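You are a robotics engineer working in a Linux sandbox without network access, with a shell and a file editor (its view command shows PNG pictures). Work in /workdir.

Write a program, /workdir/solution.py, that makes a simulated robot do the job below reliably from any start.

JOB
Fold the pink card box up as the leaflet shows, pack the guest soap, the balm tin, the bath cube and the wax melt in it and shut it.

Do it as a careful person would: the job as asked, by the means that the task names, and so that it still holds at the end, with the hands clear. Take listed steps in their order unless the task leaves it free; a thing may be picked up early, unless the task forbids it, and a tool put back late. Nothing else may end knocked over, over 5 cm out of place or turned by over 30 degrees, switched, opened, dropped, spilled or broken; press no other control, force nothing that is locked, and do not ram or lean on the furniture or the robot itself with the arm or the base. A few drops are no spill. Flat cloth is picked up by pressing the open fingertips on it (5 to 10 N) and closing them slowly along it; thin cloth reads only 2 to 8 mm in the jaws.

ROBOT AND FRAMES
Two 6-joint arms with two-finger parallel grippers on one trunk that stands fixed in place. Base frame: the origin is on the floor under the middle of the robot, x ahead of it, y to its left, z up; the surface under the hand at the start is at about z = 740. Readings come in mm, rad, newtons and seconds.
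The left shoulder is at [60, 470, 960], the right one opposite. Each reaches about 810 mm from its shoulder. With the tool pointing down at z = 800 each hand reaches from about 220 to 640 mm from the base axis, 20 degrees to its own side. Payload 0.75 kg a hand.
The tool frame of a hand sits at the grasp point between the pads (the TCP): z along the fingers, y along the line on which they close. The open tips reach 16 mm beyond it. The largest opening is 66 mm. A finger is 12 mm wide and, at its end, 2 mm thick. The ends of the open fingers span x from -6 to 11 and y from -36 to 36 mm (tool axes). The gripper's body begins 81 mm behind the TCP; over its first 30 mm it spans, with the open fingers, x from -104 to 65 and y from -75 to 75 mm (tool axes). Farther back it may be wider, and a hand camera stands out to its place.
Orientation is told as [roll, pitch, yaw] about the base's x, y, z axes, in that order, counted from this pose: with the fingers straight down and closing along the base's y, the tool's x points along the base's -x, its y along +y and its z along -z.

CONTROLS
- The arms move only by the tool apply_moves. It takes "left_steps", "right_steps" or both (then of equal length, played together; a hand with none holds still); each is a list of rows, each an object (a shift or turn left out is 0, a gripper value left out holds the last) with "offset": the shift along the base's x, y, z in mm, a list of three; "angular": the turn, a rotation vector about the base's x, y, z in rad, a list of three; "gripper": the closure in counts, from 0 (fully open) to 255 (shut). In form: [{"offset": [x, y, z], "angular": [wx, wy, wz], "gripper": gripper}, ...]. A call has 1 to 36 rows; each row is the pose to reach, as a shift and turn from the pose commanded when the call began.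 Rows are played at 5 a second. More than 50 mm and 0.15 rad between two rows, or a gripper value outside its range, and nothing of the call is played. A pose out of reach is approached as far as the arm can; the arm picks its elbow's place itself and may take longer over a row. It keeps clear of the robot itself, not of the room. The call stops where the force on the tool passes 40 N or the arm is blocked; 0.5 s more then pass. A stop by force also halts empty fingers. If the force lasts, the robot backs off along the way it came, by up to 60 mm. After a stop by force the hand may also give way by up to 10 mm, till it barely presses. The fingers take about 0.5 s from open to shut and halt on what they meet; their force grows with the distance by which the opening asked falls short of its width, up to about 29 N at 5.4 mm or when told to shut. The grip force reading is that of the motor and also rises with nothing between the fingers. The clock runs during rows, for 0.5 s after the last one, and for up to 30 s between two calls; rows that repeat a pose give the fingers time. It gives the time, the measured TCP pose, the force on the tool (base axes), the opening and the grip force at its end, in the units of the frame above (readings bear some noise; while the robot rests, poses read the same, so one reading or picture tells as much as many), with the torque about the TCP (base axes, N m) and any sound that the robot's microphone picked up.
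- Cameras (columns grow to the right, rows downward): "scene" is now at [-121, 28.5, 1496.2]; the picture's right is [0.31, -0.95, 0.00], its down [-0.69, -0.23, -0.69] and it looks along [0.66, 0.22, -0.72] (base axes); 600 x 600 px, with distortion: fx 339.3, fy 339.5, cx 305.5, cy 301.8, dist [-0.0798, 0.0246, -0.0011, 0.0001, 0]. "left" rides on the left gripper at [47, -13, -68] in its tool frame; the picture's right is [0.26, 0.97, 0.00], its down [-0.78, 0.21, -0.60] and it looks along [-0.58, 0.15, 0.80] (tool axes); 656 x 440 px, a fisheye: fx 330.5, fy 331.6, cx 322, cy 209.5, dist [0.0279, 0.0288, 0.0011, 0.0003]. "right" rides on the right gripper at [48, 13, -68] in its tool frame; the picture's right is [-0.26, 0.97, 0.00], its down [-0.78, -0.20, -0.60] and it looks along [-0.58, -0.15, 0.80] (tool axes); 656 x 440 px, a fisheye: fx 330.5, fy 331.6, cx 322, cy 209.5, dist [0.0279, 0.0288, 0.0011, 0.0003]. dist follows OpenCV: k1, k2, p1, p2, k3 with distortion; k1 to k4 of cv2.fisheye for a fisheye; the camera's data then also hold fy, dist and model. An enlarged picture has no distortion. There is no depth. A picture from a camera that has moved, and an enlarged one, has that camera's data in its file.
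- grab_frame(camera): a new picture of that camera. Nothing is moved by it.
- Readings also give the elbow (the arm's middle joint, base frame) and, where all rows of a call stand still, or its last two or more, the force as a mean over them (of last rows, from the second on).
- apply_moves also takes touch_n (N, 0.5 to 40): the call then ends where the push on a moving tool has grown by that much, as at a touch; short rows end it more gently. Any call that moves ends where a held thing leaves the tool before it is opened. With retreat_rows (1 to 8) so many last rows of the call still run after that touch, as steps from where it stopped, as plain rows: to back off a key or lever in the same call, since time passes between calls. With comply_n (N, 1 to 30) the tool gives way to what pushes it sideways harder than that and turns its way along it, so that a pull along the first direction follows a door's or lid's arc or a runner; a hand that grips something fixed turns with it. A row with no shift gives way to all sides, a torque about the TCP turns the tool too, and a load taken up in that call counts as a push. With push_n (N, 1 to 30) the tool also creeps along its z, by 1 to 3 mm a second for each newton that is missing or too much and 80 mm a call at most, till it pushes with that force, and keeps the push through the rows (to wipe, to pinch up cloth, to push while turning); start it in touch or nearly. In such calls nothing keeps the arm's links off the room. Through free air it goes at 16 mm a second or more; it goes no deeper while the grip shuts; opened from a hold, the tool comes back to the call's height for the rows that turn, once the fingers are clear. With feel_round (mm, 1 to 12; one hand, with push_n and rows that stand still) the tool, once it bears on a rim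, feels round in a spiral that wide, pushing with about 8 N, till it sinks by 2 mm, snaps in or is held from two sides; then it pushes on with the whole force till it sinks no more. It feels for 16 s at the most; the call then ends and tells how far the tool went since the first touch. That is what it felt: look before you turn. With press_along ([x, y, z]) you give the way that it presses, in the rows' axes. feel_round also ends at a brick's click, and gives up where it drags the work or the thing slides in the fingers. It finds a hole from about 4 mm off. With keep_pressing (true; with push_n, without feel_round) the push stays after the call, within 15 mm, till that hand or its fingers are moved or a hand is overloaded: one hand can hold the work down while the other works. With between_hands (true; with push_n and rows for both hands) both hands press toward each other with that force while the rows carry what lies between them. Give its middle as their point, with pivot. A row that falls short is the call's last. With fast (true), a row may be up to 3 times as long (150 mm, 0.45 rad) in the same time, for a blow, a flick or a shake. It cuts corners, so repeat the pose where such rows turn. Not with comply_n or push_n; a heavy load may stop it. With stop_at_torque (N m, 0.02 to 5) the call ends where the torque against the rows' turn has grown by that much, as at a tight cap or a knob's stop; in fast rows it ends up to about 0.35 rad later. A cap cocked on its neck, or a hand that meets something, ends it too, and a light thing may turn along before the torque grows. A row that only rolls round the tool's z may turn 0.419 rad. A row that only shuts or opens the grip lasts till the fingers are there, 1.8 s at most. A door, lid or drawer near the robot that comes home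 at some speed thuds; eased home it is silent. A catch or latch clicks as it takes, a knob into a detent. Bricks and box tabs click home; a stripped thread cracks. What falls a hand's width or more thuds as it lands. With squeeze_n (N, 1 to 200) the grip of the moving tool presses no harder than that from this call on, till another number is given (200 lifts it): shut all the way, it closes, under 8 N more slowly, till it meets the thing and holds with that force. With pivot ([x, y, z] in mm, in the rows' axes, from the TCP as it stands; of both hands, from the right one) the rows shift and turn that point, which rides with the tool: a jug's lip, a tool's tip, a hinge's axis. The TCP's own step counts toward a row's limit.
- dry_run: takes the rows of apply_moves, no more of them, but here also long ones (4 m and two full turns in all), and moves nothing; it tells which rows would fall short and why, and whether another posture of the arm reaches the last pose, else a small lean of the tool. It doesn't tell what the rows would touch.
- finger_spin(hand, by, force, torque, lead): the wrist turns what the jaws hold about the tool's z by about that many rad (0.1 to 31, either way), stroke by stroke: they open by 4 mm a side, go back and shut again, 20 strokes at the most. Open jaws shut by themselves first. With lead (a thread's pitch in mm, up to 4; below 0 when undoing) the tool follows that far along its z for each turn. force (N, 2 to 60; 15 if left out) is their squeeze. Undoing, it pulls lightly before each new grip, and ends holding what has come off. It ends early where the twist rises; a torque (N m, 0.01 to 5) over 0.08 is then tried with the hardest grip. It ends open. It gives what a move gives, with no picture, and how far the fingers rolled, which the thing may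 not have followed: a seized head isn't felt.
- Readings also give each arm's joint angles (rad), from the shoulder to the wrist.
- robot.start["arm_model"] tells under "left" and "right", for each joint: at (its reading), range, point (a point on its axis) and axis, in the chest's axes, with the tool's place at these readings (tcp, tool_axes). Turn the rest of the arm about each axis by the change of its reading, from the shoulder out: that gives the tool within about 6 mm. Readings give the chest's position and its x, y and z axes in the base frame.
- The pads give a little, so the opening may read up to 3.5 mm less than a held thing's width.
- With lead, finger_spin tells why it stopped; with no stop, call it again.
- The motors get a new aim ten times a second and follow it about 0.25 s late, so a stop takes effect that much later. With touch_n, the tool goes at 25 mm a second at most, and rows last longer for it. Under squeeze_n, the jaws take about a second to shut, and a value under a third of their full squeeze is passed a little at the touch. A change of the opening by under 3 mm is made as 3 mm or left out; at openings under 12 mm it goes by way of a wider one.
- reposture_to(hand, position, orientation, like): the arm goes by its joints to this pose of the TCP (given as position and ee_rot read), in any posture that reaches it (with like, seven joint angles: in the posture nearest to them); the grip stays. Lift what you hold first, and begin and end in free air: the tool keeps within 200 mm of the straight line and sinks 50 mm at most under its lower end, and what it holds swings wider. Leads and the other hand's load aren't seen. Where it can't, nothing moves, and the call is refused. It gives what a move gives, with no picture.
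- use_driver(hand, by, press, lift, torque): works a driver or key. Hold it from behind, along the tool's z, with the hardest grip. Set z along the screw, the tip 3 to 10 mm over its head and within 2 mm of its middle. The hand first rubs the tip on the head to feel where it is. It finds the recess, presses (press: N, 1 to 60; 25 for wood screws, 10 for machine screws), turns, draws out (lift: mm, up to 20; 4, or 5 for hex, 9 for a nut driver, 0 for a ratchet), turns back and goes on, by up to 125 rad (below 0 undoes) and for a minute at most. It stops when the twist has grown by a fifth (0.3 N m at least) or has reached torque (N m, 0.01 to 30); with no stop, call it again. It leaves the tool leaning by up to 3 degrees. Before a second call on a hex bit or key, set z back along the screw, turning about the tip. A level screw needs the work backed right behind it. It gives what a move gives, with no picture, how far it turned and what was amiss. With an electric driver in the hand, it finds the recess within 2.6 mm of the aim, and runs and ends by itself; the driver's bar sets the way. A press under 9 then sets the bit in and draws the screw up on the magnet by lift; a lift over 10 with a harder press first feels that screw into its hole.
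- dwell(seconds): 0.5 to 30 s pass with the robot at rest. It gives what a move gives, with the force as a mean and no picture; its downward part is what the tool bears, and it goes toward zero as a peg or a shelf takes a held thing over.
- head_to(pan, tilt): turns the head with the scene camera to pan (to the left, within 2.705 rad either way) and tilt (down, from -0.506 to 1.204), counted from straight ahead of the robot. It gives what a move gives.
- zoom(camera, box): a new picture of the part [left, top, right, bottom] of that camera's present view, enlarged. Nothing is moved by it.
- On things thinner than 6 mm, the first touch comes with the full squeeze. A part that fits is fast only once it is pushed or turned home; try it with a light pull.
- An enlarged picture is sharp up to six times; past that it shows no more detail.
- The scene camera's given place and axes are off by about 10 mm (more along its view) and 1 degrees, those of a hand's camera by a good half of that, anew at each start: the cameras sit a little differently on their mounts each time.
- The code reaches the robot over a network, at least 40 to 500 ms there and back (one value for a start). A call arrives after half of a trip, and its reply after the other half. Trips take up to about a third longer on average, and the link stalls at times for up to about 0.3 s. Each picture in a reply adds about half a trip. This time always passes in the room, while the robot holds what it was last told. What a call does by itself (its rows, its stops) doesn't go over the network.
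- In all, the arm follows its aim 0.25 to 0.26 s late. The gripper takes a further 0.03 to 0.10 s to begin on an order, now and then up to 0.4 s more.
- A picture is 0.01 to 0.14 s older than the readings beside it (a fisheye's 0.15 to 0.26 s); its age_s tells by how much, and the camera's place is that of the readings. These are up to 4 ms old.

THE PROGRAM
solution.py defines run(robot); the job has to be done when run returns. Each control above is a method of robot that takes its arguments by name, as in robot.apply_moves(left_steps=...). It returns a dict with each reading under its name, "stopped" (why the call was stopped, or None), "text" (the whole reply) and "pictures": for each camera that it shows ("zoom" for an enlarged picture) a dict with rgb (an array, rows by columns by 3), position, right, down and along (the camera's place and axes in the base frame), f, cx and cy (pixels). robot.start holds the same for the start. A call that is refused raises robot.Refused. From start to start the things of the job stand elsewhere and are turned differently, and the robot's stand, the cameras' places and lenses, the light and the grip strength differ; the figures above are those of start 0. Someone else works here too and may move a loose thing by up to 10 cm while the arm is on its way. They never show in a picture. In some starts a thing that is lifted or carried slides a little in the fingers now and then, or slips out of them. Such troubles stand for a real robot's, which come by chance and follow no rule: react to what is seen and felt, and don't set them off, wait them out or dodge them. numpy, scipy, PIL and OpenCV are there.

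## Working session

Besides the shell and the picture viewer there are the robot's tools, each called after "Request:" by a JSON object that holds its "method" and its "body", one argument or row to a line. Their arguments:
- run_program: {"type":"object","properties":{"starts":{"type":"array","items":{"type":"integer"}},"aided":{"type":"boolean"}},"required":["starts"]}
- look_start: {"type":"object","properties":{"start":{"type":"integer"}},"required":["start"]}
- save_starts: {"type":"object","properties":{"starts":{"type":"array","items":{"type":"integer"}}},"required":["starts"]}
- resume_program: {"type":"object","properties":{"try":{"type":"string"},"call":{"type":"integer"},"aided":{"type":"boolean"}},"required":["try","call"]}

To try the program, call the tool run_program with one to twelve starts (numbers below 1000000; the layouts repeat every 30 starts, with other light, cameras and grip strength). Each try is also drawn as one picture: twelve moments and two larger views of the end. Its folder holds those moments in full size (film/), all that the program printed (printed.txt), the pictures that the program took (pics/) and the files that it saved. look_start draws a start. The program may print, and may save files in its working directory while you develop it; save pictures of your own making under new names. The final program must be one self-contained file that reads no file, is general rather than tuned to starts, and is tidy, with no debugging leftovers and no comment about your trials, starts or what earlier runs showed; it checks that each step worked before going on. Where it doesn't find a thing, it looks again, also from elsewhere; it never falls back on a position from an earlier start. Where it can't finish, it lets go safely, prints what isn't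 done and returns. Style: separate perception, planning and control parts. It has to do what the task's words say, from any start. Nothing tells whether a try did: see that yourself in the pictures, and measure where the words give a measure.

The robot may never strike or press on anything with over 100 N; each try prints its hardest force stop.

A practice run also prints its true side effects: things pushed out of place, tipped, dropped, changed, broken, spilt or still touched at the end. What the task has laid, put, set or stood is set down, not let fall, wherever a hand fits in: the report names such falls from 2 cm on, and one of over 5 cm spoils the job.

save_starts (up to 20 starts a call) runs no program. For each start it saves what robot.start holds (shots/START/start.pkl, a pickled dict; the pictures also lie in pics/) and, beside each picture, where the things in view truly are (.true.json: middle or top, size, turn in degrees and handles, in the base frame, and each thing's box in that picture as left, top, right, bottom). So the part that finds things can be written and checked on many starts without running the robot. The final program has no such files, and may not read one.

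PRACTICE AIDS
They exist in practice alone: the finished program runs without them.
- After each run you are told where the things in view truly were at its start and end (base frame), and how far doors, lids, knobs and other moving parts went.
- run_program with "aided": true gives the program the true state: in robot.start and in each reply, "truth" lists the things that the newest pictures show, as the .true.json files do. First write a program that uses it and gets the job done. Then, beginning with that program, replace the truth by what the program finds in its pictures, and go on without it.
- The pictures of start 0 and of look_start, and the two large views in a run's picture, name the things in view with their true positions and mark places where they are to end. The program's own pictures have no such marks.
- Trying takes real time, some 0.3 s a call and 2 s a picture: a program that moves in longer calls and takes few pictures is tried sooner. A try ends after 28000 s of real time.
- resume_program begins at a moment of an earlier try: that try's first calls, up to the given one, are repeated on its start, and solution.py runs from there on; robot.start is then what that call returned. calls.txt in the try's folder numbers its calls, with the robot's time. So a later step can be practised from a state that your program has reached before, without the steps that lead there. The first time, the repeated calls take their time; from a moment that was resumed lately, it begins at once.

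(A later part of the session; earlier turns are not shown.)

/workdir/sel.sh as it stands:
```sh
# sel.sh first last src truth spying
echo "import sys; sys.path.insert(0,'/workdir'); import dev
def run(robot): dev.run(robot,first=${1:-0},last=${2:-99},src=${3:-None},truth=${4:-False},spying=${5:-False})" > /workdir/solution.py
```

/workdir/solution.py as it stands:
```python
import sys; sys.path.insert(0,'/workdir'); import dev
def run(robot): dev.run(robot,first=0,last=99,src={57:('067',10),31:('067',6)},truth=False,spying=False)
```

```bash
cd /workdir && cat core.py carton.py dev.py l.sh
```

```text
from geo import *
'## Control: the arms, their errors and their softness'
JOINTS=[0,1,3,4,5,6]
CHEST=np.array([0,0,960.])
WORK_MIDDLE=np.array([400.,0,800])
'# For each joint: how far friction makes it trail (rad), its sag under load (rad per N m) and its stiffness (N m per rad).'
TRAIL=np.array([4,10.6,7.6,1.2,1.4,4.8])*1e-3
SAG=np.array([0,2.6,2.7,15,11,0])*1e-3
STIFFNESS=np.array([250,265,227,60,120,20.])
class Chain:
    """The kinematics of an arm as its joints read."""
    def __init__(s,model):
        s.at=np.array(model['at'])[JOINTS]; s.limits=np.array(model['range'])[JOINTS]
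        s.points=np.array(model['point'])[JOINTS]+CHEST; s.axes=np.array([unit(axis) for axis in np.array(model['axis'])[JOINTS]])
        s.tcp=np.array(model['tcp'])+CHEST; U,_,V=np.linalg.svd(np.array(model['tool_axes']).T); s.tool_axes=U@V
        tcp,_,points,axes=s.forward(np.zeros(6)); s.sign=np.sign(axes.sum(1)); s.shoulder=points[1]
        upper=points[2]-points[1]; s.upper=np.linalg.norm(upper); s.crook=np.arctan2(upper[0],upper[2])
        s.fore=np.linalg.norm(points[4]-points[2]); s.hand=np.linalg.norm(tcp-points[4])
    def forward(s,q):
        """The tool's position and axes, and each joint's point and axis."""
        R=np.eye(3); shift=np.zeros(3); points=np.empty((6,3)); axes=np.empty((6,3))
        for i in range(6):
            points[i]=R@s.points[i]+shift; axes[i]=R@s.axes[i]
            R=R@turn(s.axes[i]*(q[i]-s.at[i])); shift=points[i]-R@s.points[i]
        return R@s.tcp+shift,R@s.tool_axes,points,axes
    def inverse(s,position,R):
        """Joint angles with the elbow up and the wrist bent down."""
        wrist=position-s.hand*R[:,2]-s.shoulder
        bend=np.arccos(np.clip((wrist@wrist-s.upper**2-s.fore**2)/(2*s.upper*s.fore),-1,1))
        rise=np.arctan2(np.hypot(*wrist[:2]),wrist[2])-np.arctan2(s.fore*np.sin(bend),s.upper+s.fore*np.cos(bend))
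        waist=np.arctan2(wrist[1],wrist[0]); M=turn([0,-rise-bend,0])@turn([0,0,-waist])@R
        return s.sign*[waist,rise-s.crook,bend+s.crook,np.arctan2(M[1,2],M[0,2]),np.arccos(np.clip(M[2,2],-1,1)),np.arctan2(M[2,1],-M[2,0])]
    def room(s,q):
        """How far the joints are from a limit, a straight wrist or a stretched elbow."""
        return min(q[4]-0.15,q[2]-s.crook-0.15,*(s.limits[:,1]-q),*(q-s.limits[:,0]))
    def levers(s,q):
        """Each joint's torque for each newton at the fingertips."""
        position,R,points,axes=s.forward(q)
        return np.cross(axes,position+TIP*R[:,2]-points)*1e-3
    def weight(s,q):
        """Each joint's torque from the weight of the links."""
        _,R,points,axes=s.forward(q); upper,fore=points[2]-points[1],points[4]-points[2]
        links=[(1,0.8,points[1]+0.69*upper),(2,0.32,points[2]+0.35*fore),(3,0.41,points[2]+0.84*fore),(5,0.715,points[4]+R@[-10,0,96])]
        return np.array([-9.81e-3*sum(mass*cross(axes[i],middle-points[i])[2] for last,mass,middle in links if last>=i) for i in range(6)])
class Arm:
    """One arm, aimed at true poses.

    Its errors are those of the six joints, of the camera's mount and of its base, with turns in hundredths of a rad."""
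    def __init__(s,name,start):
        s.name=name; s.chain=Chain(start['arm_model'][name]); s.errors=np.zeros(18); s.update(start)
        s.aim=s.q; s.heading=np.zeros(6); s.lessons=0; s.opening=OPEN; s.sent=(s.read[0]+8*UP,DOWNWARD)
    def update(s,reply):
        roll,pitch,yaw=reply[s.name+'_ee_rot']
        s.read=np.array(reply[s.name+'_position']),turn([0,0,yaw])@turn([0,pitch,0])@turn([roll,0,0])@DOWNWARD
        s.width=reply[s.name+'_width']; rounded=np.array(reply[s.name+'_joint angles'])[JOINTS]; q=s.chain.inverse(*s.read)
        s.q=q if np.abs(q-rounded).max()<0.01 else rounded
    def true_pose(s,q,errors=None):
        errors=s.errors if errors is None else errors
        position,R=s.chain.forward(q+errors[:6]/100)[:2]; base=turn(errors[12:15]/100)
        return base@(position-WORK_MIDDLE)+WORK_MIDDLE+errors[15:],base@R
    def goal(s): return (*s.true_pose(s.aim),s.opening)
    def lag(s): return np.linalg.norm(s.true_pose(s.q)[0]-s.goal()[0])
    def joints_for(s,pose):
        base=turn(s.errors[12:15]/100).T
        return s.chain.inverse(base@(pose[0]-s.errors[15:]-WORK_MIDDLE)+WORK_MIDDLE,base@pose[1])-s.errors[:6]/100
    def room_at(s,pose): return s.chain.room(s.joints_for(pose))
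    def camera(s,picture,q,errors=None):
        """The true axes and position of the camera that took this picture."""
        errors=s.errors if errors is None else errors
        read_position,read_R=s.chain.forward(q)[:2]; position,R=s.true_pose(q,errors)
        axes=read_R.T@np.array([picture[key] for key in ('right','down','along')]).T
        return R@turn(errors[6:9]/100)@axes,position+R@(read_R.T@(picture['position']-read_position)+errors[9:12])
    def command_for(s,q,force):
        """The pose to command so that the joints come to q and the fingertips push with this force."""
        s.heading=np.clip(s.heading+(q-s.aim)/0.002,-1,1); s.aim=q
        return s.chain.forward(q+TRAIL*s.heading-SAG*s.chain.weight(q)+s.chain.levers(q)@force/STIFFNESS)[:2]
    def force_to_close_in(s):
        """The added force at the fingertips that would take up the present lag."""
        levers=s.chain.levers(s.aim)
        return np.linalg.solve(levers.T@(levers/STIFFNESS[:,None]),levers.T@(s.aim-s.q))
    def learn(s):
        """In free air, what is left of the lag is a bias of the commands."""
        wanted,reached=s.chain.forward(s.aim),s.chain.forward(s.q); s.lessons+=1; gain=max(1/s.lessons,0.15)
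        s.sent=s.sent[0]+gain*(reached[0]-wanted[0]),turn(gain*turn_vector(reached[1]@wanted[1].T))@s.sent[1]
    def start_over(s,where_read):
        s.aim=s.q; s.lessons=0; s.sent=s.read if where_read else s.command_for(s.q,np.zeros(3))
def rows_between(first,last,shift,angle):
    turned=np.linalg.norm(turn_vector(last[1]@first[1].T))
    return max(1,int(np.ceil(max(np.linalg.norm(last[0]-first[0])/shift,turned/angle))))
class Motion:
    """Moves both arms; a move that is stopped or out of reach raises a Setback."""
    def __init__(s,robot):
        s.robot=robot; s.arms={hand:Arm(hand,robot.start) for hand in HANDS}; s.heard=''
    def joints(s,hand,pose):
        q=s.arms[hand].joints_for(pose)
        if s.arms[hand].chain.room(q)<-0.04: raise Setback(f'the {hand} hand cannot reach')
        return q
    def go(s,**goals):
        """Through free air, straight in the joints."""
        ways={hand:s.joints(hand,goal)-s.arms[hand].aim for hand,goal in goals.items()}
        rows=int(max(np.abs(way/[.08,.08,.1,.14,.14,.14]).max() for way in ways.values()))+2
        s.play({hand:[(s.arms[hand].aim+way*t,goals[hand][2],np.zeros(3)) for t in [*shares(rows),1]] for hand,way in ways.items()})
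        for hand in goals: s.arms[hand].learn()
    def move(s,step=30,wait=0,force=None,**options):
        """Along straight lines through each hand's poses, with one force for a hand or one for each pose."""
        paths={hand:options.pop(hand) for hand in HANDS if hand in options}
        tracks={hand:[] for hand in paths}; last={hand:s.arms[hand].goal() for hand in paths}
        for i in range(max(map(len,paths.values()))):
            poses={hand:path[min(i,len(path)-1)] for hand,path in paths.items()}
            rows=max(rows_between(last[hand],poses[hand],step,0.12) for hand in paths)
            for hand in paths:
                loads=np.reshape((force or {}).get(hand,np.zeros(3)),(-1,3)); before,load=loads[np.clip([i-1,i],0,len(loads)-1)]
                for t in shares(rows):
                    pose=between(last[hand],poses[hand],t); tracks[hand].append((s.joints(hand,pose),pose[2],before+(load-before)*t))
            last=poses
        s.play({hand:track+track[-1:]*wait for hand,track in tracks.items()},**options)
    def insist(s,hand,pose,load,most):
        """Pushes toward the pose, as much harder as the arm lags."""
        for _ in range(2):
            load=load+0.7*s.arms[hand].force_to_close_in(); load=load*min(1,most/np.linalg.norm(load))
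            s.move(**{hand:[pose]},force={hand:load})
    def play(s,tracks,**options):
        """Sends tracks of joint angles, opening and force as rows."""
        rows={hand:[] for hand in tracks}; last={hand:(*s.arms[hand].sent,s.arms[hand].opening) for hand in tracks}
        for states in zip(*tracks.values()):
            poses={hand:(*s.arms[hand].command_for(q,force),opening) for hand,(q,opening,force) in zip(tracks,states)}
            count=max(rows_between(last[hand],poses[hand],49,0.148) for hand in tracks)
            for hand in tracks: rows[hand]+=[between(last[hand],poses[hand],t) for t in shares(count)]
            last=poses
        while any(rows.values()):
            steps={}
            for hand in tracks:
                arm=s.arms[hand]; batch,rows[hand]=rows[hand][:36],rows[hand][36:]
                steps[hand+'_steps']=[{'offset':(position-arm.sent[0]).tolist(),'angular':turn_vector(R@arm.sent[1].T).tolist(),'gripper':int(round(255*(1-opening/OPEN)))} for position,R,opening in batch]
                arm.sent,arm.opening=batch[-1][:2],batch[-1][2]
            reply=s.robot.apply_moves(**steps,**options); s.heard+=''.join(line for line in reply['text'].split('\n') if line.startswith('heard'))
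            for arm in s.arms.values(): arm.update(reply)
            short='out of reach' in reply['text']
            if short or reply['stopped']:
                for hand in tracks if short else HANDS: s.arms[hand].start_over(where_read=not short)
                raise Setback(reply['stopped'] or 'a pose was out of reach')
from geo import *
'## The things of the job'
"# The carton's frame lies in the middle of its base: x toward the far side, y toward the front wall."
HALF_CARD=1.4
def mirrored(points): return [(-x,y) for x,y in points[::-1]]
def symmetric(points): return points+mirrored(points)
def panels():
    """Each panel's parent, a point of its crease, the way out from the crease and its outline, all in the flat blank."""
    table={'base':(None,(0,-132.6),(0,1),symmetric([(96.5,-81.5),(96.5,81.5)])),
     'front wall':('base',(0,81.5),(0,1),symmetric([(97.5,81.5),(97.5,132.5)])),
     'wall top':('front wall',(0,132.5),(0,1),symmetric([(94,132.5),(93.7,139.5)])),
     'inner wall':('wall top',(0,139.5),(0,1),symmetric([(93.7,139.5),(92,188.3),(71,188.3),(69,191.2),(37,191.2),(35,188.3)])),
     'back wall':('base',(0,-81.5),(0,-1),symmetric([(96.5,-132.6),(96.5,-81.5)])),
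     'lid':('back wall',(0,-132.6),(0,-1),symmetric([(92,-285.7),(92,-132.6)])),
     'flap':('lid',(0,-285.7),(0,-1),symmetric([(76.5,-327.6),(87,-285.7)]))}
    for end,sign,flip in (('far',1,list),('near',-1,mirrored)):
        side=end+' side'
        table[side]=('base',(96.5*sign,0),(sign,0),flip([(96.5,-78.2),(147.7,-78.2),(147.7,78.2),(96.5,78.2)]))
        table[end+' front ear']=(side,(123*sign,78.2),(0,1),flip([(99.5,78.2),(146,78.2),(146,118.5),(136.5,138),(99.5,138)]))
        table[end+' back ear']=(side,(123*sign,-78.2),(0,-1),flip([(99.5,-136),(136,-136),(146,-116),(146,-78.2),(99.5,-78.2)]))
        table[end+' wing']=('lid',(92*sign,-224),(sign,0),flip([(92,-278),(135.5,-262),(135.5,-186),(123,-163),(112,-149),(102,-141.5),(92,-139)]))
    return table
PANELS=panels()
FRONT=('front wall','wall top','inner wall')
LOCKED={'front wall':90,'wall top':80,'inner wall':100}
CORNERS=('near side','far side','near front ear','far front ear')
BACK=('back wall','lid','flap')
TRAY=(300,130)
TRAY_FLOOR=746.
TREATS={'guest soap':(60,40,22),'balm tin':(42,42,19),'bath cube':(38,38,24),'wax melt':(50,36,18)}
def on_panel(name,out,along=0):
    """A place on a panel, measured from its crease."""
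    _,point,way,_=PANELS[name]
    return [point[0]+out*way[0]-along*way[1],point[1]+out*way[1]+along*way[0],0]
def top_of(name):
    length,width,_=TREATS[name]
    if name=='balm tin': return np.array([(cos(a),sin(a)) for a in range(0,360,20)])*width/2
    return rectangle(length,width)
class Carton:
    """Where the carton lies and how far each crease is bent.

    The base's own angle lifts the front about the lid's crease."""
    def __init__(s,place,yaw,angles=None):
        s.place=np.array(place[:2],float); s.yaw=yaw; s.angles=angles or dict.fromkeys(PANELS,0.)
        s.frames={None:(spin(yaw),np.array([*s.place,TABLE+HALF_CARD]))}
        s.axes,s.centre=s.frame('base')
    def moved(s,place,yaw): return Carton(place,yaw,s.angles)
    def bent(s,angles): return Carton(s.place,s.yaw,{**s.angles,**angles})
    def bent_to(s,names,angles): return s.bent(dict(zip(names,angles)))
    def tilted(s,angle): return s.bent({'base':angle})
    def angles_of(s,names): return tuple(s.angles[name] for name in names)
    def toward(s,other,share): return s.moved(s.place+share*(other.place-s.place),s.yaw+share*wrap(other.yaw-s.yaw))
    def is_near(s,other,distance,angle): return np.linalg.norm(s.place-other.place)<distance and abs(wrap(s.yaw-other.yaw))<angle
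    def frame(s,name):
        """The turn and shift that take a panel from the flat blank to where it is."""
        if name not in s.frames:
            parent,point,out,_=PANELS[name]; R,shift=s.frame(parent)
            point=np.array([*point,0.]); fold=spin(s.angles[name],(out[1],-out[0],0))
            s.frames[name]=R@fold,shift+R@(point-fold@point)
        return s.frames[name]
    def at(s,name,points):
        R,shift=s.frame(name)
        return np.asarray(points,float)@R.T+shift
    def local(s,name,points):
        R,shift=s.frame(name)
        return (points-shift)@R
    def normal(s,name):
        """Out of the panel's inner face."""
        return s.frame(name)[0][:,2]
    def faces(s,eye):
        """The corners of each panel's face that is turned to the eye."""
        return [s.at(name,[(x,y,side) for x,y in outline]) for name,(*_,outline) in PANELS.items() for side in [np.sign(s.local(name,eye)[2])*HALF_CARD]]
    def distance(s,points):
        """From each point to the nearest panel, taken as a rectangle."""
        nearest=np.inf
        for name,(*_,outline) in PANELS.items():
            local=s.local(name,points); local[...,:2]-=np.clip(local[...,:2],np.min(outline,0),np.max(outline,0))
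            nearest=np.minimum(nearest,(local*local).sum(-1))
        return np.sqrt(nearest)-HALF_CARD
    def surface(s,names=tuple(PANELS)[1:]):
        """Points all over these panels."""
        points=[]
        for name in names:
            outline=np.float32(PANELS[name][3]); grid=product(*[sweep(a,b,10) for a,b in zip(outline.min(0),outline.max(0))])
            points.append(s.at(name,[(x,y,0) for x,y in grid if cv2.pointPolygonTest(outline,(float(x),float(y)),True)>-0.1]))
        return np.vstack(points)
# dev only: call counting, checkpoints, truth
import pickle,os,glob,time,traceback
import job,vision
from job import *
NAMES={'right side':'near side','left side':'far side','right front ear':'near front ear','left front ear':'far front ear','right back ear':'near back ear','left back ear':'far back ear','right lid wing':'near wing','left lid wing':'far wing','lid flap':'flap'}
SHORT={'base':'tilt','front wall':'F','wall top':'T','inner wall':'I','back wall':'B','lid':'L','flap':'P',**{k:''.join(w[0] for w in k.split()) for k in PANELS if k[:3] in('far','nea')}}
PIVOT={'near wing':(-92.1,-209.3),'far wing':(92.1,-209.3)}
class Counted:
    def __init__(s,robot,n=0): s.robot=robot; s.n=n; s.start=robot.start; s.Refused=robot.Refused; s.truth=None; s.time=0
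    def __getattr__(s,k):
        f=getattr(s.robot,k)
        def g(**kw):
            s.n+=1; r=f(**kw); s.time=r.get('time_s',s.time)
            if k in('zoom','grab_frame'): s.truth=r.get('truth')
            for l in r['text'].split('\n'):
                if k=='apply_moves' and not l.startswith(('left_','right_','time_s','chest','head pan','stops so far')) and 'joints allow' not in l and l: log('  text:',l[:200])
            return r
        return g
def from_truth(truth,old):
    """-> carton, names seen"""
    ang=dict(old.angles); P=[];Q=[]
    T={NAMES.get(t['name'][14:],t['name'][14:]):t for t in truth if t['name'].startswith('pink card box')}
    for k,t in T.items():
        if 'now' in t: ang[k]=t['now']
    c=Carton((0,0),0,{**ang,'base':0})
    for k,t in T.items():
        if k=='': P.append(c.centre); Q.append(t['centre'])
        elif 'pivot' in t and (PANELS[k][0]=='base' or PANELS[k][0] in T): P.append(c.at(PANELS[k][0],[*PIVOT.get(k,PANELS[k][1]),0])); Q.append(t['pivot'])
    if len(P)<4: return old.bent(ang),set(T)
    P=np.array(P,float)-c.centre;Q=np.array(Q,float); U,_,V=np.linalg.svd((Q-Q.mean(0)).T@(P-P.mean(0))); R=U@np.diag([1,1,np.linalg.det(U@V)])@V
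    t=Q.mean(0)-R@P.mean(0); yaw=np.degrees(np.arctan2(R[1,0],R[0,0])); tilt=np.degrees(np.arcsin(R[2,1])); tilt=tilt if tilt>3.5 else 0
    c=Carton((0,0),yaw,{**ang,'base':tilt}); c=c.moved(t[:2]-c.centre[:2],yaw); c.lift=t[2]-c.centre[2]
    return c,set(T)
def show(c,old=None):
    return f"({c.place[0]:.0f},{c.place[1]:.0f},{c.yaw:.1f}) "+' '.join(f"{SHORT[k]}={v:.0f}" for k,v in c.angles.items() if abs(v-(old.angles[k] if old else 0))>2.4)
def differ(a,b,seen=()):
    d=a.place-b.place; dy=wrap(a.yaw-b.yaw)
    return (f"d({d[0]:.1f},{d[1]:.1f},{dy:.1f}) " if np.abs(d).max()>1.5 or abs(dy)>.7 else '')+' '.join(f"{SHORT[k]}{v-b.angles[k]:+.0f}" for k,v in a.angles.items() if (k in seen or k=='base') and abs(v-b.angles[k])>(3.5 if k in('lid','base') else 6))
class Sure:
    doubt=dict.fromkeys(PANELS,0); share=1
class DevEyes(Eyes):
    use_truth=False; gauge=None; last=None; true=None
    def close_view(s,*a):
        s.view=Eyes.close_view(s,*a); return s.view
    def settle(s,*a):
        c=Eyes.settle(s,*a); r=s.room
        log('  room edge',r.edge,'leaflet',r.leaflet,'tray',r.tray,r.tray_yaw,'right %.0f'%r.tray_right,show(c))
        if s.robot.truth: s.gauge=(from_truth(s.robot.truth,c)[0],c); s.true=c; log('  gauge',differ(*s.gauge))
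        return c
    def truly(s,expected):
        a,b=s.gauge; t,seen=from_truth(s.robot.truth,s.true.bent({k:expected.angles[k] for k in expected.angles if s.last is None or expected.angles[k]!=s.last.angles[k]}))
        s.true=t if len(seen)<3 else t.moved(b.place+spin(b.yaw-a.yaw)[:2,:2]@(t.place-a.place),t.yaw+b.yaw-a.yaw); return s.true,seen
    def track(s,expected,loose):
        if not hasattr(s,'fixed'): s.fixed={'base'}
        if type(s.robot.robot).__name__=='Fake': s.tracker=Sure(); return expected.bent({k:expected.angles[k]-4 for k in BACK[:2] if k in loose and 24<expected.angles[k]<28})
        t0=time.time()
        c=Eyes.track(s,expected,loose); note=('q%.2f'%s.tracker.share if s.tracker.share<.9 else '')+''.join(f' {SHORT[k]}~' for k in loose if s.tracker.doubt[k]>6 and len(loose)<9 and k not in FRONT)
        view=s.view; t=seen=None
        if s.robot.truth and s.gauge: t,seen=s.truly(expected)
        with open('looks.pkl','ab') as f: pickle.dump(dict(n=s.robot.n,picture={k:v for k,v in view.picture.items() if k!='rgb'},camera=view.camera,expected=expected,loose=dict(loose),fixed=set(s.fixed),true=t,seen=seen,got=c,hands={h:(*a.true_pose(a.q),a.width) for h,a in s.arms.items()}),f)
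        log('   ',s.robot.n,show(c,s.last),('ERR '+differ(c,t,seen) if t and differ(c,t,seen) else ''),note); s.last=c
        return c
def spy(s):
    if s.eyes.gauge: s.robot_.zoom(camera='scene',box=[150,150,450,450]); log('      spy',' '.join(f"{t['name'][14:]}={t['now']:.0f}" for t in s.robot_.truth if t['name'][14:] in(('back wall','lid','lid flap') if s.carton.angles['front wall']>80 else FRONT)))
job.Eyes=DevEyes
def link(j,robot): j.robot_=j.motion.robot=j.eyes.robot=robot
def run(robot,first=0,last=99,src=None,truth=False,spying=False):
    robot=Counted(robot); DevEyes.use_truth=truth
    if spying: job.spy=spy
    if isinstance(src,dict): n=int(os.getcwd().split('start')[-1]); run_,first=src[n]; src=f'{run_}_start{n}'
    if src:
        j=pickle.load(open(glob.glob(f'/workdir/runs/{src}*/ck_{first}.pkl')[0],'rb')); robot.n=j.n
        if isinstance(j.holding,set): j.holding={h:[(0,-55),(0,-45)] for h in j.holding}; j.station=(front_station(j.eyes.room),j.slide_blank)
    else: j=Job(robot)
    for i,step in enumerate([*j.steps(),None] if 0 else each(j)):
        if i<first: continue
        j.n=robot.n; link(j,None); j.eyes.view=j.eyes.tracker=None; pickle.dump(j,open(f'ck_{i}.pkl','wb')); link(j,robot)
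        log('==',i,'call',robot.n,'t',robot.time)
        if i==last or step is None: break
        try: step()
        except Unfinished as e: log('!! UNFINISHED',e); j.get_clear(); break
        except Exception: log(traceback.format_exc()); raise
def each(j):
    yield from j.steps()
    yield None
# l.sh RUNGLOB [from step] [to step]
for d in $(ls -d /workdir/runs/$1*); do echo "#### $(basename $d)"
awk -v a=${2:-0} -v b=${3:-99} '/^== /{s=$2} s>=a && s<=b' $d/log.txt | grep -v "^  plan.*margin [1-3][0-9]$" | sed 's/^ *//; s/ call / c/; s/\.\([0-9]\)[0-9]\{3,\}/.\1/g; s/  */ /g; s/\[ /[/g; s/ \]/]/g' | tr '\n' '@' | sed 's/@\([^=]\)/ ; \1/g' | tr '@' '\n'; done
```

Request:
{"method": "run_program", "body": {
  "starts": [33,44],
  "aided": true
}}

```text
start 33: the program crashed; ended at 0 s after 0 calls; force stops 0; side effects: none; picture: runs/069_start33/film.png
truly, at the start (base frame, mm): pink card box middle [418.0, -46.0, 741.0], turned 174.0 degrees; guest soap middle [341.0, 271.0, 757.0], turned -80.0 degrees; pink card box inside top [418.0, -48.0, 743.0], turned 174.0 degrees; balm tin middle [411.0, 257.0, 755.0], turned -84.0 degrees; bath cube middle [474.0, 294.0, 758.0], turned -91.0 degrees; wax melt middle [543.0, 281.0, 755.0], turned -78.0 degrees; pink card box right side middle [297.0, -32.0, 741.0], turned to 0.0 degrees (shut 90.0, open 0.0); pink card box right front ear middle [309.0, 74.0, 741.0], turned to -0.0 degrees (shut 90.0, open 0.0); pink card box right back ear middle [285.0, -139.0, 741.0], turned to 0.0 degrees (shut 90.0, open 0.0); pink card box front wall middle [430.0, 61.0, 741.0], turned to -0.0 degrees (shut 90.0, open 0.0); pink card box back wall middle [406.0, -153.0, 741.0], turned to -0.0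 degrees (shut 90.0, open 0.0); pink card box wall top middle [433.0, 89.0, 741.0], turned to -0.0 degrees (shut 90.0, open 0.0); pink card box inner wall middle [437.0, 118.0, 741.0], turned to -0.0 degrees (shut 90.0, open 0.0); treat tray middle [443.0, 266.0, 745.0], turned -84.0 degrees; pink card box right lid wing middle [284.0, -245.0, 741.0], turned to 0.0 degrees (shut 90.0, open 0.0); pink card box left side middle [540.0, -59.0, 741.0], turned to 0.0 degrees (shut 90.0, open 0.0)
truly, at the end (base frame, mm): pink card box middle [418.0, -46.0, 741.0], turned 174.0 degrees; guest soap middle [341.0, 271.0, 757.0], turned -80.0 degrees; pink card box inside top [418.0, -48.0, 743.0], turned 174.0 degrees; balm tin middle [411.0, 257.0, 755.0], turned -84.0 degrees; bath cube middle [474.0, 294.0, 758.0], turned -91.0 degrees; wax melt middle [543.0, 281.0, 755.0], turned -78.0 degrees; pink card box right side middle [297.0, -32.0, 741.0], turned to 0.0 degrees (shut 90.0, open 0.0); pink card box right front ear middle [309.0, 74.0, 741.0], turned to -0.0 degrees (shut 90.0, open 0.0); pink card box right back ear middle [285.0, -139.0, 741.0], turned to 0.0 degrees (shut 90.0, open 0.0); pink card box front wall middle [430.0, 61.0, 741.0], turned to -0.0 degrees (shut 90.0, open 0.0); pink card box back wall middle [406.0, -153.0, 741.0], turned to -0.0 degrees (shut 90.0, open 0.0); pink card box wall top middle [433.0, 89.0, 741.0], turned to -0.0 degrees (shut 90.0, open 0.0); pink card box inner wall middle [437.0, 118.0, 741.0], turned to -0.0 degrees (shut 90.0, open 0.0); treat tray middle [443.0, 266.0, 745.0], turned -84.0 degrees; pink card box right lid wing middle [284.0, -245.0, 741.0], turned to 0.0 degrees (shut 90.0, open 0.0); pink card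 box left side middle [540.0, -59.0, 741.0], turned to 0.0 degrees (shut 90.0, open 0.0)
truly, parts that move: pink card box right side turns from 90 (shut) to 0 (open) degrees: 0 at the start, 0 to 0 on the way, 0 at the end; pink card box right front ear turns from 90 (shut) to 0 (open) degrees: -0 at the start, -0 to -0 on the way, -0 at the end; pink card box right back ear turns from 90 (shut) to 0 (open) degrees: 0 at the start, 0 to 0 on the way, 0 at the end; pink card box front wall turns from 90 (shut) to 0 (open) degrees: -0 at the start, -0 to -0 on the way, -0 at the end; pink card box back wall turns from 90 (shut) to 0 (open) degrees: -0 at the start, -0 to -0 on the way, -0 at the end; pink card box wall top turns from 90 (shut) to 0 (open) degrees: -0 at the start, -0 to -0 on the way, -0 at the end; pink card box inner wall turns from 90 (shut) to 0 (open) degrees: -0 at the start, -0 to -0 on the way, -0 at the end; pink card box right lid wing turns from 90 (shut) to 0 (open) degrees: 0 at the start, 0 to 0 on the way, 0 at the end
Traceback (most recent call last):
  File "solution.py", line 2, in run
    def run(robot): dev.run(robot,first=0,last=99,src={57:('067',10),31:('067',6)},truth=False,spying=False)
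                    ~~~~~~~^^^^^^^^^^^^^^^^^^^^^^^^^^^^^^^^^^^^^^^^^^^^^^^^^^^^^^^^^^^^^^^^^^^^^^^^^^^^^^^^^
  File "/workdir/dev.py", line 70, in run
    if isinstance(src,dict): n=int(os.getcwd().split('start')[-1]); run_,first=src[n]; src=f'{run_}_start{n}'
                                                                               ~~~^^^
KeyError: 33

start 44: the program crashed; ended at 0 s after 0 calls; force stops 0; side effects: none; picture: runs/069_start44/film.png
truly, at the start (base frame, mm): pink card box middle [395.0, -88.0, 741.0], turned -161.0 degrees; guest soap middle [331.0, 253.0, 757.0], turned -91.0 degrees; pink card box inside top [396.0, -89.0, 743.0], turned -161.0 degrees; balm tin middle [397.0, 226.0, 755.0], turned -95.0 degrees; bath cube middle [465.0, 250.0, 758.0], turned -102.0 degrees; wax melt middle [531.0, 225.0, 755.0], turned -89.0 degrees; treat tray middle [429.0, 229.0, 745.0], turned -95.0 degrees; pink card box right front ear middle [245.0, -26.0, 741.0], turned to -0.0 degrees (shut 90.0, open 0.0); pink card box right side middle [280.0, -127.0, 741.0], turned to 0.0 degrees (shut 90.0, open 0.0); pink card box front wall middle [360.0, 14.0, 741.0], turned to -0.0 degrees (shut 90.0, open 0.0); pink card box wall top middle [351.0, 41.0, 741.0], turned to -0.0 degrees (shut 90.0, open 0.0); pink card box inner wall middle [342.0, 68.0, 741.0], turned to -0.0 degrees (shut 90.0, open 0.0); pink card box right back ear middle [315.0, -228.0, 741.0], turned to 0.0 degrees (shut 90.0, open 0.0); pink card box back wall middle [430.0, -189.0, 741.0], turned to -0.0 degrees (shut 90.0, open 0.0); pink card box left front ear middle [476.0, 54.0, 741.0], turned to -0.0 degrees (shut 90.0, open 0.0); purple t-shirt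 middle [625.0, 444.0, 780.0], its own corners (two of the hem, then the upper outer ends) [[621.0, 364.0, 746.0], [602.0, 439.0, 745.0], [723.0, 460.0, 745.0], [552.0, 383.0, 747.0]], the middle of its top edge [677.0, 534.0, 745.0], 17% lying open
truly, at the end (base frame, mm): pink card box middle [395.0, -88.0, 741.0], turned -161.0 degrees; guest soap middle [331.0, 253.0, 757.0], turned -91.0 degrees; pink card box inside top [396.0, -89.0, 743.0], turned -161.0 degrees; balm tin middle [397.0, 226.0, 755.0], turned -95.0 degrees; bath cube middle [465.0, 250.0, 758.0], turned -102.0 degrees; wax melt middle [531.0, 225.0, 755.0], turned -89.0 degrees; treat tray middle [429.0, 229.0, 745.0], turned -95.0 degrees; pink card box right front ear middle [245.0, -26.0, 741.0], turned to -0.0 degrees (shut 90.0, open 0.0); pink card box right side middle [280.0, -127.0, 741.0], turned to 0.0 degrees (shut 90.0, open 0.0); pink card box front wall middle [360.0, 14.0, 741.0], turned to -0.0 degrees (shut 90.0, open 0.0); pink card box wall top middle [351.0, 41.0, 741.0], turned to -0.0 degrees (shut 90.0, open 0.0); pink card box inner wall middle [342.0, 68.0, 741.0], turned to -0.0 degrees (shut 90.0, open 0.0); pink card box right back ear middle [315.0, -228.0, 741.0], turned to 0.0 degrees (shut 90.0, open 0.0); pink card box back wall middle [430.0, -189.0, 741.0], turned to -0.0 degrees (shut 90.0, open 0.0); pink card box left front ear middle [476.0, 54.0, 741.0], turned to -0.0 degrees (shut 90.0, open 0.0); purple t-shirt middle [625.0, 444.0, 780.0], its own corners (two of the hem, then the upper outer ends) [[621.0, 364.0, 746.0], [602.0, 439.0, 745.0], [723.0, 460.0, 745.0], [552.0, 383.0, 747.0]], the middle of its top edge [677.0, 534.0, 745.0], 17%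 lying open
truly, parts that move: pink card box right front ear turns from 90 (shut) to 0 (open) degrees: -0 at the start, -0 to -0 on the way, -0 at the end; pink card box right side turns from 90 (shut) to 0 (open) degrees: 0 at the start, 0 to 0 on the way, 0 at the end; pink card box front wall turns from 90 (shut) to 0 (open) degrees: -0 at the start, -0 to -0 on the way, -0 at the end; pink card box wall top turns from 90 (shut) to 0 (open) degrees: -0 at the start, -0 to -0 on the way, -0 at the end; pink card box inner wall turns from 90 (shut) to 0 (open) degrees: -0 at the start, -0 to -0 on the way, -0 at the end; pink card box right back ear turns from 90 (shut) to 0 (open) degrees: 0 at the start, 0 to 0 on the way, 0 at the end; pink card box back wall turns from 90 (shut) to 0 (open) degrees: -0 at the start, -0 to -0 on the way, -0 at the end; pink card box left front ear turns from 90 (shut) to 0 (open) degrees: -0 at the start, -0 to -0 on the way, -0 at the end
Traceback (most recent call last):
  File "solution.py", line 2, in run
    def run(robot): dev.run(robot,first=0,last=99,src={57:('067',10),31:('067',6)},truth=False,spying=False)
                    ~~~~~~~^^^^^^^^^^^^^^^^^^^^^^^^^^^^^^^^^^^^^^^^^^^^^^^^^^^^^^^^^^^^^^^^^^^^^^^^^^^^^^^^^
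  File "/workdir/dev.py", line 70, in run
    if isinstance(src,dict): n=int(os.getcwd().split('start')[-1]); run_,first=src[n]; src=f'{run_}_start{n}'
                                                                               ~~~^^^
KeyError: 44
```

```bash
cd /workdir && bash sel.sh 0 99 None False False && cat solution.py && cat vision.py
```

```text
import sys; sys.path.insert(0,'/workdir'); import dev
def run(robot): dev.run(robot,first=0,last=99,src=None,truth=False,spying=False)
from carton import *
'## Perception: pictures'
def blurred(image,sigma): return cv2.GaussianBlur(image.astype(np.float32),(0,0),sigma)
def sample(image,pixels):
    """Image values at (column, row) places; 0 outside the image."""
    return map_coordinates(image,pixels.reshape(-1,2).T[::-1],order=1).reshape(pixels.shape[:-1])
def given_camera(picture): return np.array([picture[key] for key in ('right','down','along')]).T,np.array(picture['position'])
class View:
    """A picture, the axes and position of its camera, and where it shows pink card (1), something else (-1) or the dark robot (0)."""
    def __init__(s,picture,camera=None):
        s.picture=picture; s.axes,s.position=s.camera=camera or given_camera(picture)
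        s.rgb=blurred(picture['rgb'],0.8); red,green,blue=cv2.split(s.rgb); bright=np.percentile(red,90)
        s.pink=(red+blue-2*green)/(red+green+blue+30); s.colour=(red+blue-2*green)*200/bright
        dark=(red<0.28*bright)|((red<0.5*bright)&(red-blue<0.1*bright))
        dark=cv2.morphologyEx(dark.astype(np.uint8),cv2.MORPH_OPEN,np.ones((5,5)))
        s.clear=1-cv2.dilate(dark,np.ones((7,7))).astype(np.float32)
        s.card=np.where(blue>red,-1,np.clip((s.pink-0.035)/0.03,-1,1))*s.clear
    def project(s,points,camera=None):
        axes,position=camera or s.camera; picture=s.picture; lens=picture.get('dist')
        x,y,z=np.moveaxis((np.asarray(points,float)-position)@axes,-1,0)
        if picture.get('model')=='fisheye':
            radius=np.hypot(x,y)+1e-9; angle=np.arctan2(radius,z); scale=angle*np.polyval([*lens[::-1],1],angle**2)/radius
        else:
            scale=1/np.maximum(z,1)
            if lens is not None: scale=scale*np.polyval([lens[1],lens[0],1],np.minimum((x*x+y*y)*scale**2,3))
        return np.stack([picture['f']*x*scale+picture['cx'],picture.get('fy',picture['f'])*y*scale+picture['cy']],-1)
    def against(s,wood):
        """Brightness and hue (two logarithms), both relative to the colour of the table."""
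        red,green,blue=cv2.split((s.rgb+4)/np.float32(wood+4))
        return green,np.dstack([np.log(red/green),np.log(blue/green)])
def lowered(view,points,by):
    """The points that look the same but lie this much lower."""
    rays=points-view.position
    return points-by*rays/rays[...,2:]
class TopView:
    """A square grid on a level plane, on which shapes are sought."""
    def __init__(s,view,middle,reach,cell,z):
        span=np.arange(-reach,reach+cell/2,cell); s.cell=cell
        s.points=np.stack(np.meshgrid(middle[0]+span,middle[1]+span,[z],indexing='ij'),-1)[:,:,0]; s.pixels=view.project(s.points)
    def of(s,image): return sample(image,s.pixels).astype(np.float32)
    def stamp(s,outlines,yaw,radius):
        half=int(radius/s.cell); shape=np.zeros((2*half+1,)*2,np.uint8)
        for outline in outlines:
            corners=(np.array(outline)@spin(yaw)[:2,:2].T)[:,::-1]/s.cell+half
            cv2.fillPoly(shape,[np.int32(corners*16)],1,shift=4)
        return shape.astype(np.float32)
    def best_match(s,layers,yaws):
        """The score, place and yaw at which the layers' images agree most with their templates."""
        best=(-np.inf,None,None)
        for yaw in yaws:
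            scores=sum(cv2.matchTemplate(image,template,cv2.TM_CCORR) for image,template in layers(yaw))
            _,score,_,(column,row)=cv2.minMaxLoc(scores); half=(len(s.points)-len(scores))//2
            if score>best[0]: best=(score,s.points[row+half,column+half],float(yaw))
        return best
def ringed(shape,width):
    """A template that counts for a shape and against the ring round it."""
    template=2*shape-cv2.dilate(shape,np.ones((2*width+1,)*2))
    return template/np.abs(template).sum()
def along_lines(corners,gap):
    """Points on a polyline in a panel, each with the line's direction."""
    corners=np.pad(np.array(corners,float),((0,0),(0,1))); points,ways=[],[]
    for a,b in zip(corners,corners[1:]):
        count=int(np.linalg.norm(b-a)/gap); points+=[a+(b-a)*(i+0.5)/count for i in range(count)]; ways+=[unit(b-a)]*count
    return np.reshape(points,(-1,3)),np.reshape(ways,(-1,3))
'## Perception: the flat blank as a target for calibration'
HALF_RIM=[[(0,188.3),(35,188.3),(37,191.2),(69,191.2),(71,188.3),(92,188.3),(94,132.5),(97.5,132.5),(97.5,82)],
 [(99.5,80),(99.5,138),(136.5,138),(146,118.5),(146,78.2),(147.7,78.2),(147.7,-78.2),(146,-78.2),(146,-116),(136,-136),(99.5,-136),(99.5,-80)],
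 [(96.5,-82),(96.5,-132.6),(92,-132.6)],
 [(93,-139),(102,-141.5),(112,-149),(123,-163),(135.5,-186),(135.5,-262),(92,-278),(92,-285.7),(87,-285.7),(76.5,-327.6),(0,-327.6)],
 [(35,73),(72,73),(72,77.3),(35,77.3),(35,73)]]
'# How large the errors of an arm tend to be.'
ERROR_SPREAD=np.array([1,1,1,2.5,2.5,5,.7,.7,.7,4,4,4,.4,.4,.4,3,3,3])
def blank_rim(blank):
    """Points on the rim of the flat blank's upper face, and the ways outward and along at each."""
    points,ways=(np.vstack(part) for part in zip(*[along_lines(line,4.3) for line in HALF_RIM]))
    points,outward,ways=(np.vstack([half,half*[-1,1,1]]) for half in (points,np.cross(UP,ways),ways))
    return blank.at('base',points+HALF_CARD*UP),outward@blank.axes.T,ways@blank.axes.T
def find_carton(view,carton,reach,turns):
    """The carton, shifted and turned to where it best matches the pink of the view, and how well it does (up to 1)."""
    level=TABLE+2*HALF_CARD; top=TopView(view,carton.place,reach+350,4,level)
    table=np.percentile(top.of(np.clip(view.pink,-0.1,0.1)+1-view.clear)[87:-87,87:-87],10)
    image=top.of(blurred(np.clip((view.pink-np.clip(table,-0.08,-0.03)-0.065)/0.04,-1,1)*view.clear,0.7))
    def layers(yaw):
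        outlines=[lowered(view,face,face[:,2:]-level)[:,:2]-carton.place for face in carton.moved(carton.place,yaw).faces(view.position)]
        return [(image,ringed(top.stamp(outlines,0,350),3))]
    score,place,yaw=top.best_match(layers,carton.yaw+turns)
    return carton.moved(place,wrap(yaw)),score
def rim_in_view(view,camera,points,outward,along):
    """The pixels of points on a rim, and the rim's normals there."""
    pixels,ahead,outside=view.project([points,points+0.5*along,points+0.5*outward],camera)
    normals=(ahead-pixels)[:,::-1]*[-1,1]; normals*=np.where(((outside-pixels)*normals).sum(1)<0,-1,1)[:,None]
    return pixels,normals/np.linalg.norm(normals,axis=1)[:,None]
def find_rim(view,pixels,normals,reach,against_card=False):
    """Where the pink ends near each pixel, or dips if card lies behind; how sharply it does; and whether the place is in the open."""
    offsets=np.arange(-reach-2,reach+2.01,0.5); lines=pixels[:,None]+normals[:,None]*offsets[:,None]
    profiles=np.mean([sample(view.colour,lines+aside*normals[:,None,::-1]*[-1,1]) for aside in (-1.5,0,1.5)],0)
    drop=np.where(np.reshape(against_card,(-1,1)),8*gaussian_filter1d(profiles,2.5,axis=1,order=2),-2*gaussian_filter1d(profiles,1.5,axis=1,order=1))
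    peak=(drop*np.exp(-0.5*(offsets/reach)**2))[:,5:-5].argmax(1)+5
    before,top,after=(drop[np.arange(len(pixels)),peak+k] for k in (-1,0,1))
    found=pixels+normals*(offsets[peak]+0.5*np.clip(0.5*(before-after)/(before-2*top+after-1e-6),-1,1))[:,None]
    return found,top,np.min([sample(view.clear,found+k*normals) for k in (-3,0,3)],0)>0.9
def moved_along(camera,old,new):
    """The camera that sees the new blank as this one sees the old."""
    R=new.axes@old.axes.T
    return R@camera[0],new.centre+R@(camera[1]-old.centre)
def sight_blank(view,blank):
    """The camera that lays the blank's rim on the picture and the weights of its six values, or None if the rim does not fit."""
    seen,_=find_carton(view,blank,60,np.arange(-9,10,1.5)); camera=moved_along(view.camera,seen,blank); rim=blank_rim(blank)
    def changed(by): return turn(by[:3]/100)@camera[0],camera[1]+by[3:]
    def misses(by): return np.r_[((view.project(rim[0],changed(by))-found)*normals).sum(1)[usable],by*0.01*reach]
    for reach in (20,12,7,4,3,3):
        pixels,normals=rim_in_view(view,camera,*rim); found,drop,clear=find_rim(view,pixels,normals,reach); usable=clear&(drop>4)
        fit=least_squares(misses,np.zeros(6),loss='cauchy',f_scale=max(0.4,reach/6),max_nfev=15); camera=changed(fit.x)
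    if (np.abs(fit.fun[:-6])<1).sum()<max(70,0.75*usable.sum()): return None
    spread=np.linalg.inv(fit.jac.T@fit.jac)+np.diag([0.01]*3+[0.1]*3)
    return camera,np.linalg.cholesky(np.linalg.inv(spread)).T
def calibrate(arms,sightings,blank):
    """Sets each arm's errors so that its camera stands where the sightings put it, and tells where the blank lies then."""
    def unpack(x): return dict(zip(HANDS,x[3:].reshape(2,-1)*ERROR_SPREAD)),Carton(blank.place+x[:2],blank.yaw+x[2])
    def misses(x):
        errors,placed=unpack(x); parts=[]
        for hand,q,picture,(axes,position),weights in sightings:
            model=moved_along(arms[hand].camera(picture,q,errors[hand]),placed,blank)
            parts.append(weights@np.r_[100*turn_vector(model[0]@axes.T),model[1]-position])
        return np.concatenate([*parts,x[3:]])
    while min(sum(sighting[0]==hand for sighting in sightings) for hand in HANDS)>=4:
        fit=least_squares(misses,np.zeros(3+2*len(ERROR_SPREAD)),loss='soft_l1',ftol=1e-4)
        worst=np.abs(fit.fun[:6*len(sightings)]).reshape(-1,6).max(1); log('  calibration',worst)
        if worst.max()<5:
            errors,placed=unpack(fit.x)
            for hand in HANDS: arms[hand].errors=errors[hand]
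            return placed
        del sightings[worst.argmax()]
    raise Setback('the hand cameras did not see the blank well')
'## Perception: the room and the treats'
'# The middle and the spread of each hue.'
HUES={'white':((-0.14,0.31),0.17),'tray':((0.16,0.12),0.25),'guest soap':((0.3,0.95),0.4),'balm tin':((-0.14,0.31),0.17),'bath cube':((-1.1,0.25),0.6),'wax melt':((0.03,-0.7),0.4)}
def likeness(hue,name):
    middle,spread=HUES[name]
    return np.clip(2.5-2*np.linalg.norm(hue-middle,axis=2)/spread,0,1)
def table_colour(view,blank):
    """The colour round the flat blank."""
    points,outward,_=blank_rim(blank); pixels=view.project(points+20*outward); pixels=pixels[sample(view.card,pixels)<-0.9]
    return np.array([np.percentile(sample(channel,pixels),60) for channel in cv2.split(view.rgb)])
def patches(mask):
    """For each cell of the mask, the size of the patch that it is a part of."""
    _,labels,stats,_=cv2.connectedComponentsWithStats(mask.astype(np.uint8))
    return stats[labels,cv2.CC_STAT_AREA]*(labels>0)
class Room:
    """The table's near edge, the tray, the foot of the leaning leaflet, and points on what the hands must keep off."""
    def __init__(s,view,blank):
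        top=TopView(view,(500,0),700,5,TABLE); x,y,_=np.moveaxis(top.points,-1,0)
        light,hue=view.against(table_colour(view,blank)); brightness=top.of(light)
        table=(brightness>0.58)&(top.of(np.linalg.norm(hue,axis=2))<0.14)
        share=(table|(top.of(view.card)>0.5))[:,abs(y[0])<400].mean(1)
        s.edge=x[(np.convolve(share,[1]*8+[-1]*8,'same')*(x[:,0]<400)).argmax(),0]
        brown=np.where(brightness<0.72,top.of(likeness(hue,'tray'))*(brightness>0.22),-1)*(x>s.edge)*(x<800)
        _,middle,s.tray_yaw=top.best_match(lambda yaw:[(np.float32(brown),ringed(top.stamp([rectangle(*TRAY)],yaw,200),4))],range(0,180,2))
        s.tray=lowered(view,middle,-8); s.tray_right=(s.tray[1]+rectangle(*TRAY)@spin(s.tray_yaw)[1,:2]).min()
        white=patches(cv2.morphologyEx(np.uint8((top.of(likeness(hue,'white'))>0.5)&(brightness>0.8)&(x>s.edge)),cv2.MORPH_CLOSE,np.ones((3,3))))
        sheet=white==white.max(); s.leaflet=x[sheet].min(); span=y[sheet&(x<s.leaflet+80)]
        leaflet=[(s.leaflet+0.65*rise,along,TABLE+rise) for rise in range(0,280,14) for along in sweep(span.min(),span.max(),14)]
        known=(s.off_tray(top.points)<35)|(blank.distance(top.points)<25)|((x>s.leaflet-10)&(y>span.min()-90)&(y<span.max()+90))
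        other=patches(cv2.morphologyEx(np.uint8(~table&~known&(x>s.edge+20)&(x<900)),cv2.MORPH_OPEN,np.ones((3,3))))>150
        s.obstacles=np.vstack([leaflet,*[top.points[::3,::3][other[::3,::3]]+rise*UP for rise in (25,55,85)]])
    def off_tray(s,points):
        """How far outside the tray's rim the points lie."""
        return (np.abs((points-s.tray)@spin(s.tray_yaw))[...,:2]-np.divide(TRAY,2)).max(-1)
def find_treat(view,wood,room,name,middle,reach):
    """The point that a treat stands on and its yaw, from its colour and its white label, or None."""
    length,width,height=TREATS[name]; top=TopView(view,middle,reach+45,1.5,TRAY_FLOOR+height); light,hue=view.against(wood)
    maps={kind:top.of(likeness(hue,kind)*np.clip(5*light-(2.5 if kind in ('white','balm tin') else 0.5),0,1)) for kind in ('white',*TREATS)}
    foreign=sum(image for kind,image in maps.items() if kind not in (name,'balm tin'))
    def layers(yaw):
        label=top.stamp([rectangle(0.76*length,0.7*width)],yaw,45); face=top.stamp([top_of(name)],yaw,45)
        frame,ring=face-label,cv2.dilate(face,np.ones((7,7)))-face
        return [(np.maximum(maps['white'],0.6*maps[name]),label/label.sum()),(maps[name],frame/frame.sum()),(foreign,-ring/ring.sum())]
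    score,place,yaw=top.best_match(layers,[0] if name=='balm tin' else range(0,180,4)); log('    treat',name,place,yaw,'%.2f'%score)
    if score<1.05: return None
    return lowered(view,place,0 if room.off_tray(place)<0 else TRAY_FLOOR-TABLE)-height*UP,yaw
exec(open('/workdir/tracker.py').read())
'## Perception: the cameras'
class Eyes:
    """Takes the pictures and keeps what was learnt from them."""
    def __init__(s,robot,arms):
        s.robot,s.arms=robot,arms; s.room=None; s.treats={}; s.wood={}; s.fixed={'base'}
    def picture(s,camera): return s.robot.grab_frame(camera=camera)['pictures'][camera]
    def close_view(s,points,border):
        """The scene camera's picture, enlarged round the points."""
        pixels=s.wide.project(points); limits=np.array(s.wide.rgb.shape[1::-1])
        scale=s.wide.picture['f']/950; size=int(np.clip(np.ptp(pixels,axis=0).max()+2*border*scale,520*scale,limits.min()))
        left,top=map(int,np.clip((pixels.min(0)+pixels.max(0)-size)/2,0,limits-size))
        picture=s.robot.zoom(camera='scene',box=[left,top,left+size,top+size])['pictures']['zoom']
        return View(picture,s.wide.camera)
    def register(s,blank):
        """Sets the scene camera so that it sees the flat blank in this place."""
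        sighting=sight_blank(s.close_view(blank_rim(blank)[0],60),blank)
        if not sighting: raise Setback('the outline of the blank was not found')
        s.wide=View(s.wide.picture,sighting[0])
    def first_look(s):
        """The blank and the room, to within a few centimetres."""
        for pan in (0.05,-0.3,0.4):
            s.robot.head_to(pan=pan,tilt=0.87); s.wide=View(s.picture('scene'))
            blank,score=find_carton(s.wide,Carton((420,-60),0),240,np.arange(-180,180,3))
            if score>0.4:
                s.register(blank)
                return blank,Room(s.wide,blank)
        raise Setback('the blank is not in sight')
    def sight(s,hand,blank):
        view=View(s.picture(hand)); sighting=sight_blank(view,blank)
        return [(hand,s.arms[hand].q,view.picture,*sighting)] if sighting else []
    def settle(s,sightings,blank):
        """Calibrates all three cameras, if the blank has lain still, and gives its true place."""
        rim=blank_rim(blank)[0]; before=s.wide.project(rim); s.register(blank)
        if np.abs(s.wide.project(rim)-before).max()>0.6: raise Setback('the blank has moved')
        colours=[table_colour(View(picture,camera),blank) for hand,_,picture,camera,_ in sightings if hand=='left']
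        placed=calibrate(s.arms,sightings,blank); s.wide=View(s.wide.picture,moved_along(s.wide.camera,blank,placed))
        s.wood={'scene':table_colour(s.wide,placed),'left':np.median(colours,0)}; s.room=Room(s.wide,placed)
        return placed
    def track(s,expected,loose):
        """Looks for the carton where it is expected, then round that place, and then all over the table."""
        for reach,turns in ((0,0),(130,40),(330,180)):
            start=find_carton(s.close_view(expected.surface(),1.3*reach),expected,reach,sweep(-turns,turns,4))[0] if reach else expected
            s.tracker=Tracker(s.close_view(start.surface(),45),start,loose,s.fixed); carton=s.tracker.fit(start)
            if s.tracker.share>(0.6 if reach else 0.86): return carton
        raise Setback('the carton cannot be made out')
    def find_treats(s,carton):
        """On the tray, in the box or near them."""
        s.treats={}; places=np.vstack([s.room.tray+np.outer((-150,150),spin(s.room.tray_yaw)[:,0]),carton.surface(['base'])])
        middle=(places.min(0)+places.max(0))/2
        for border in (70,220):
            view=s.close_view(places,border)
            for name in TREATS:
                found=s.treats.get(name) or find_treat(view,s.wood['scene'],s.room,name,middle,np.abs(places-middle).max()+border)
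                if found: s.treats[name]=found
            if len(s.treats)==len(TREATS): break
    def spot_treats(s,names,middle,reach):
        """With the left hand's camera; tells whether they were all found."""
        arm=s.arms['left']; picture=s.picture('left'); view=View(picture,arm.camera(picture,arm.q))
        found={name:find_treat(view,s.wood['left'],s.room,name,middle,reach) for name in names}
        s.treats.update({name:place for name,place in found.items() if place})
        return all(found.values())
```

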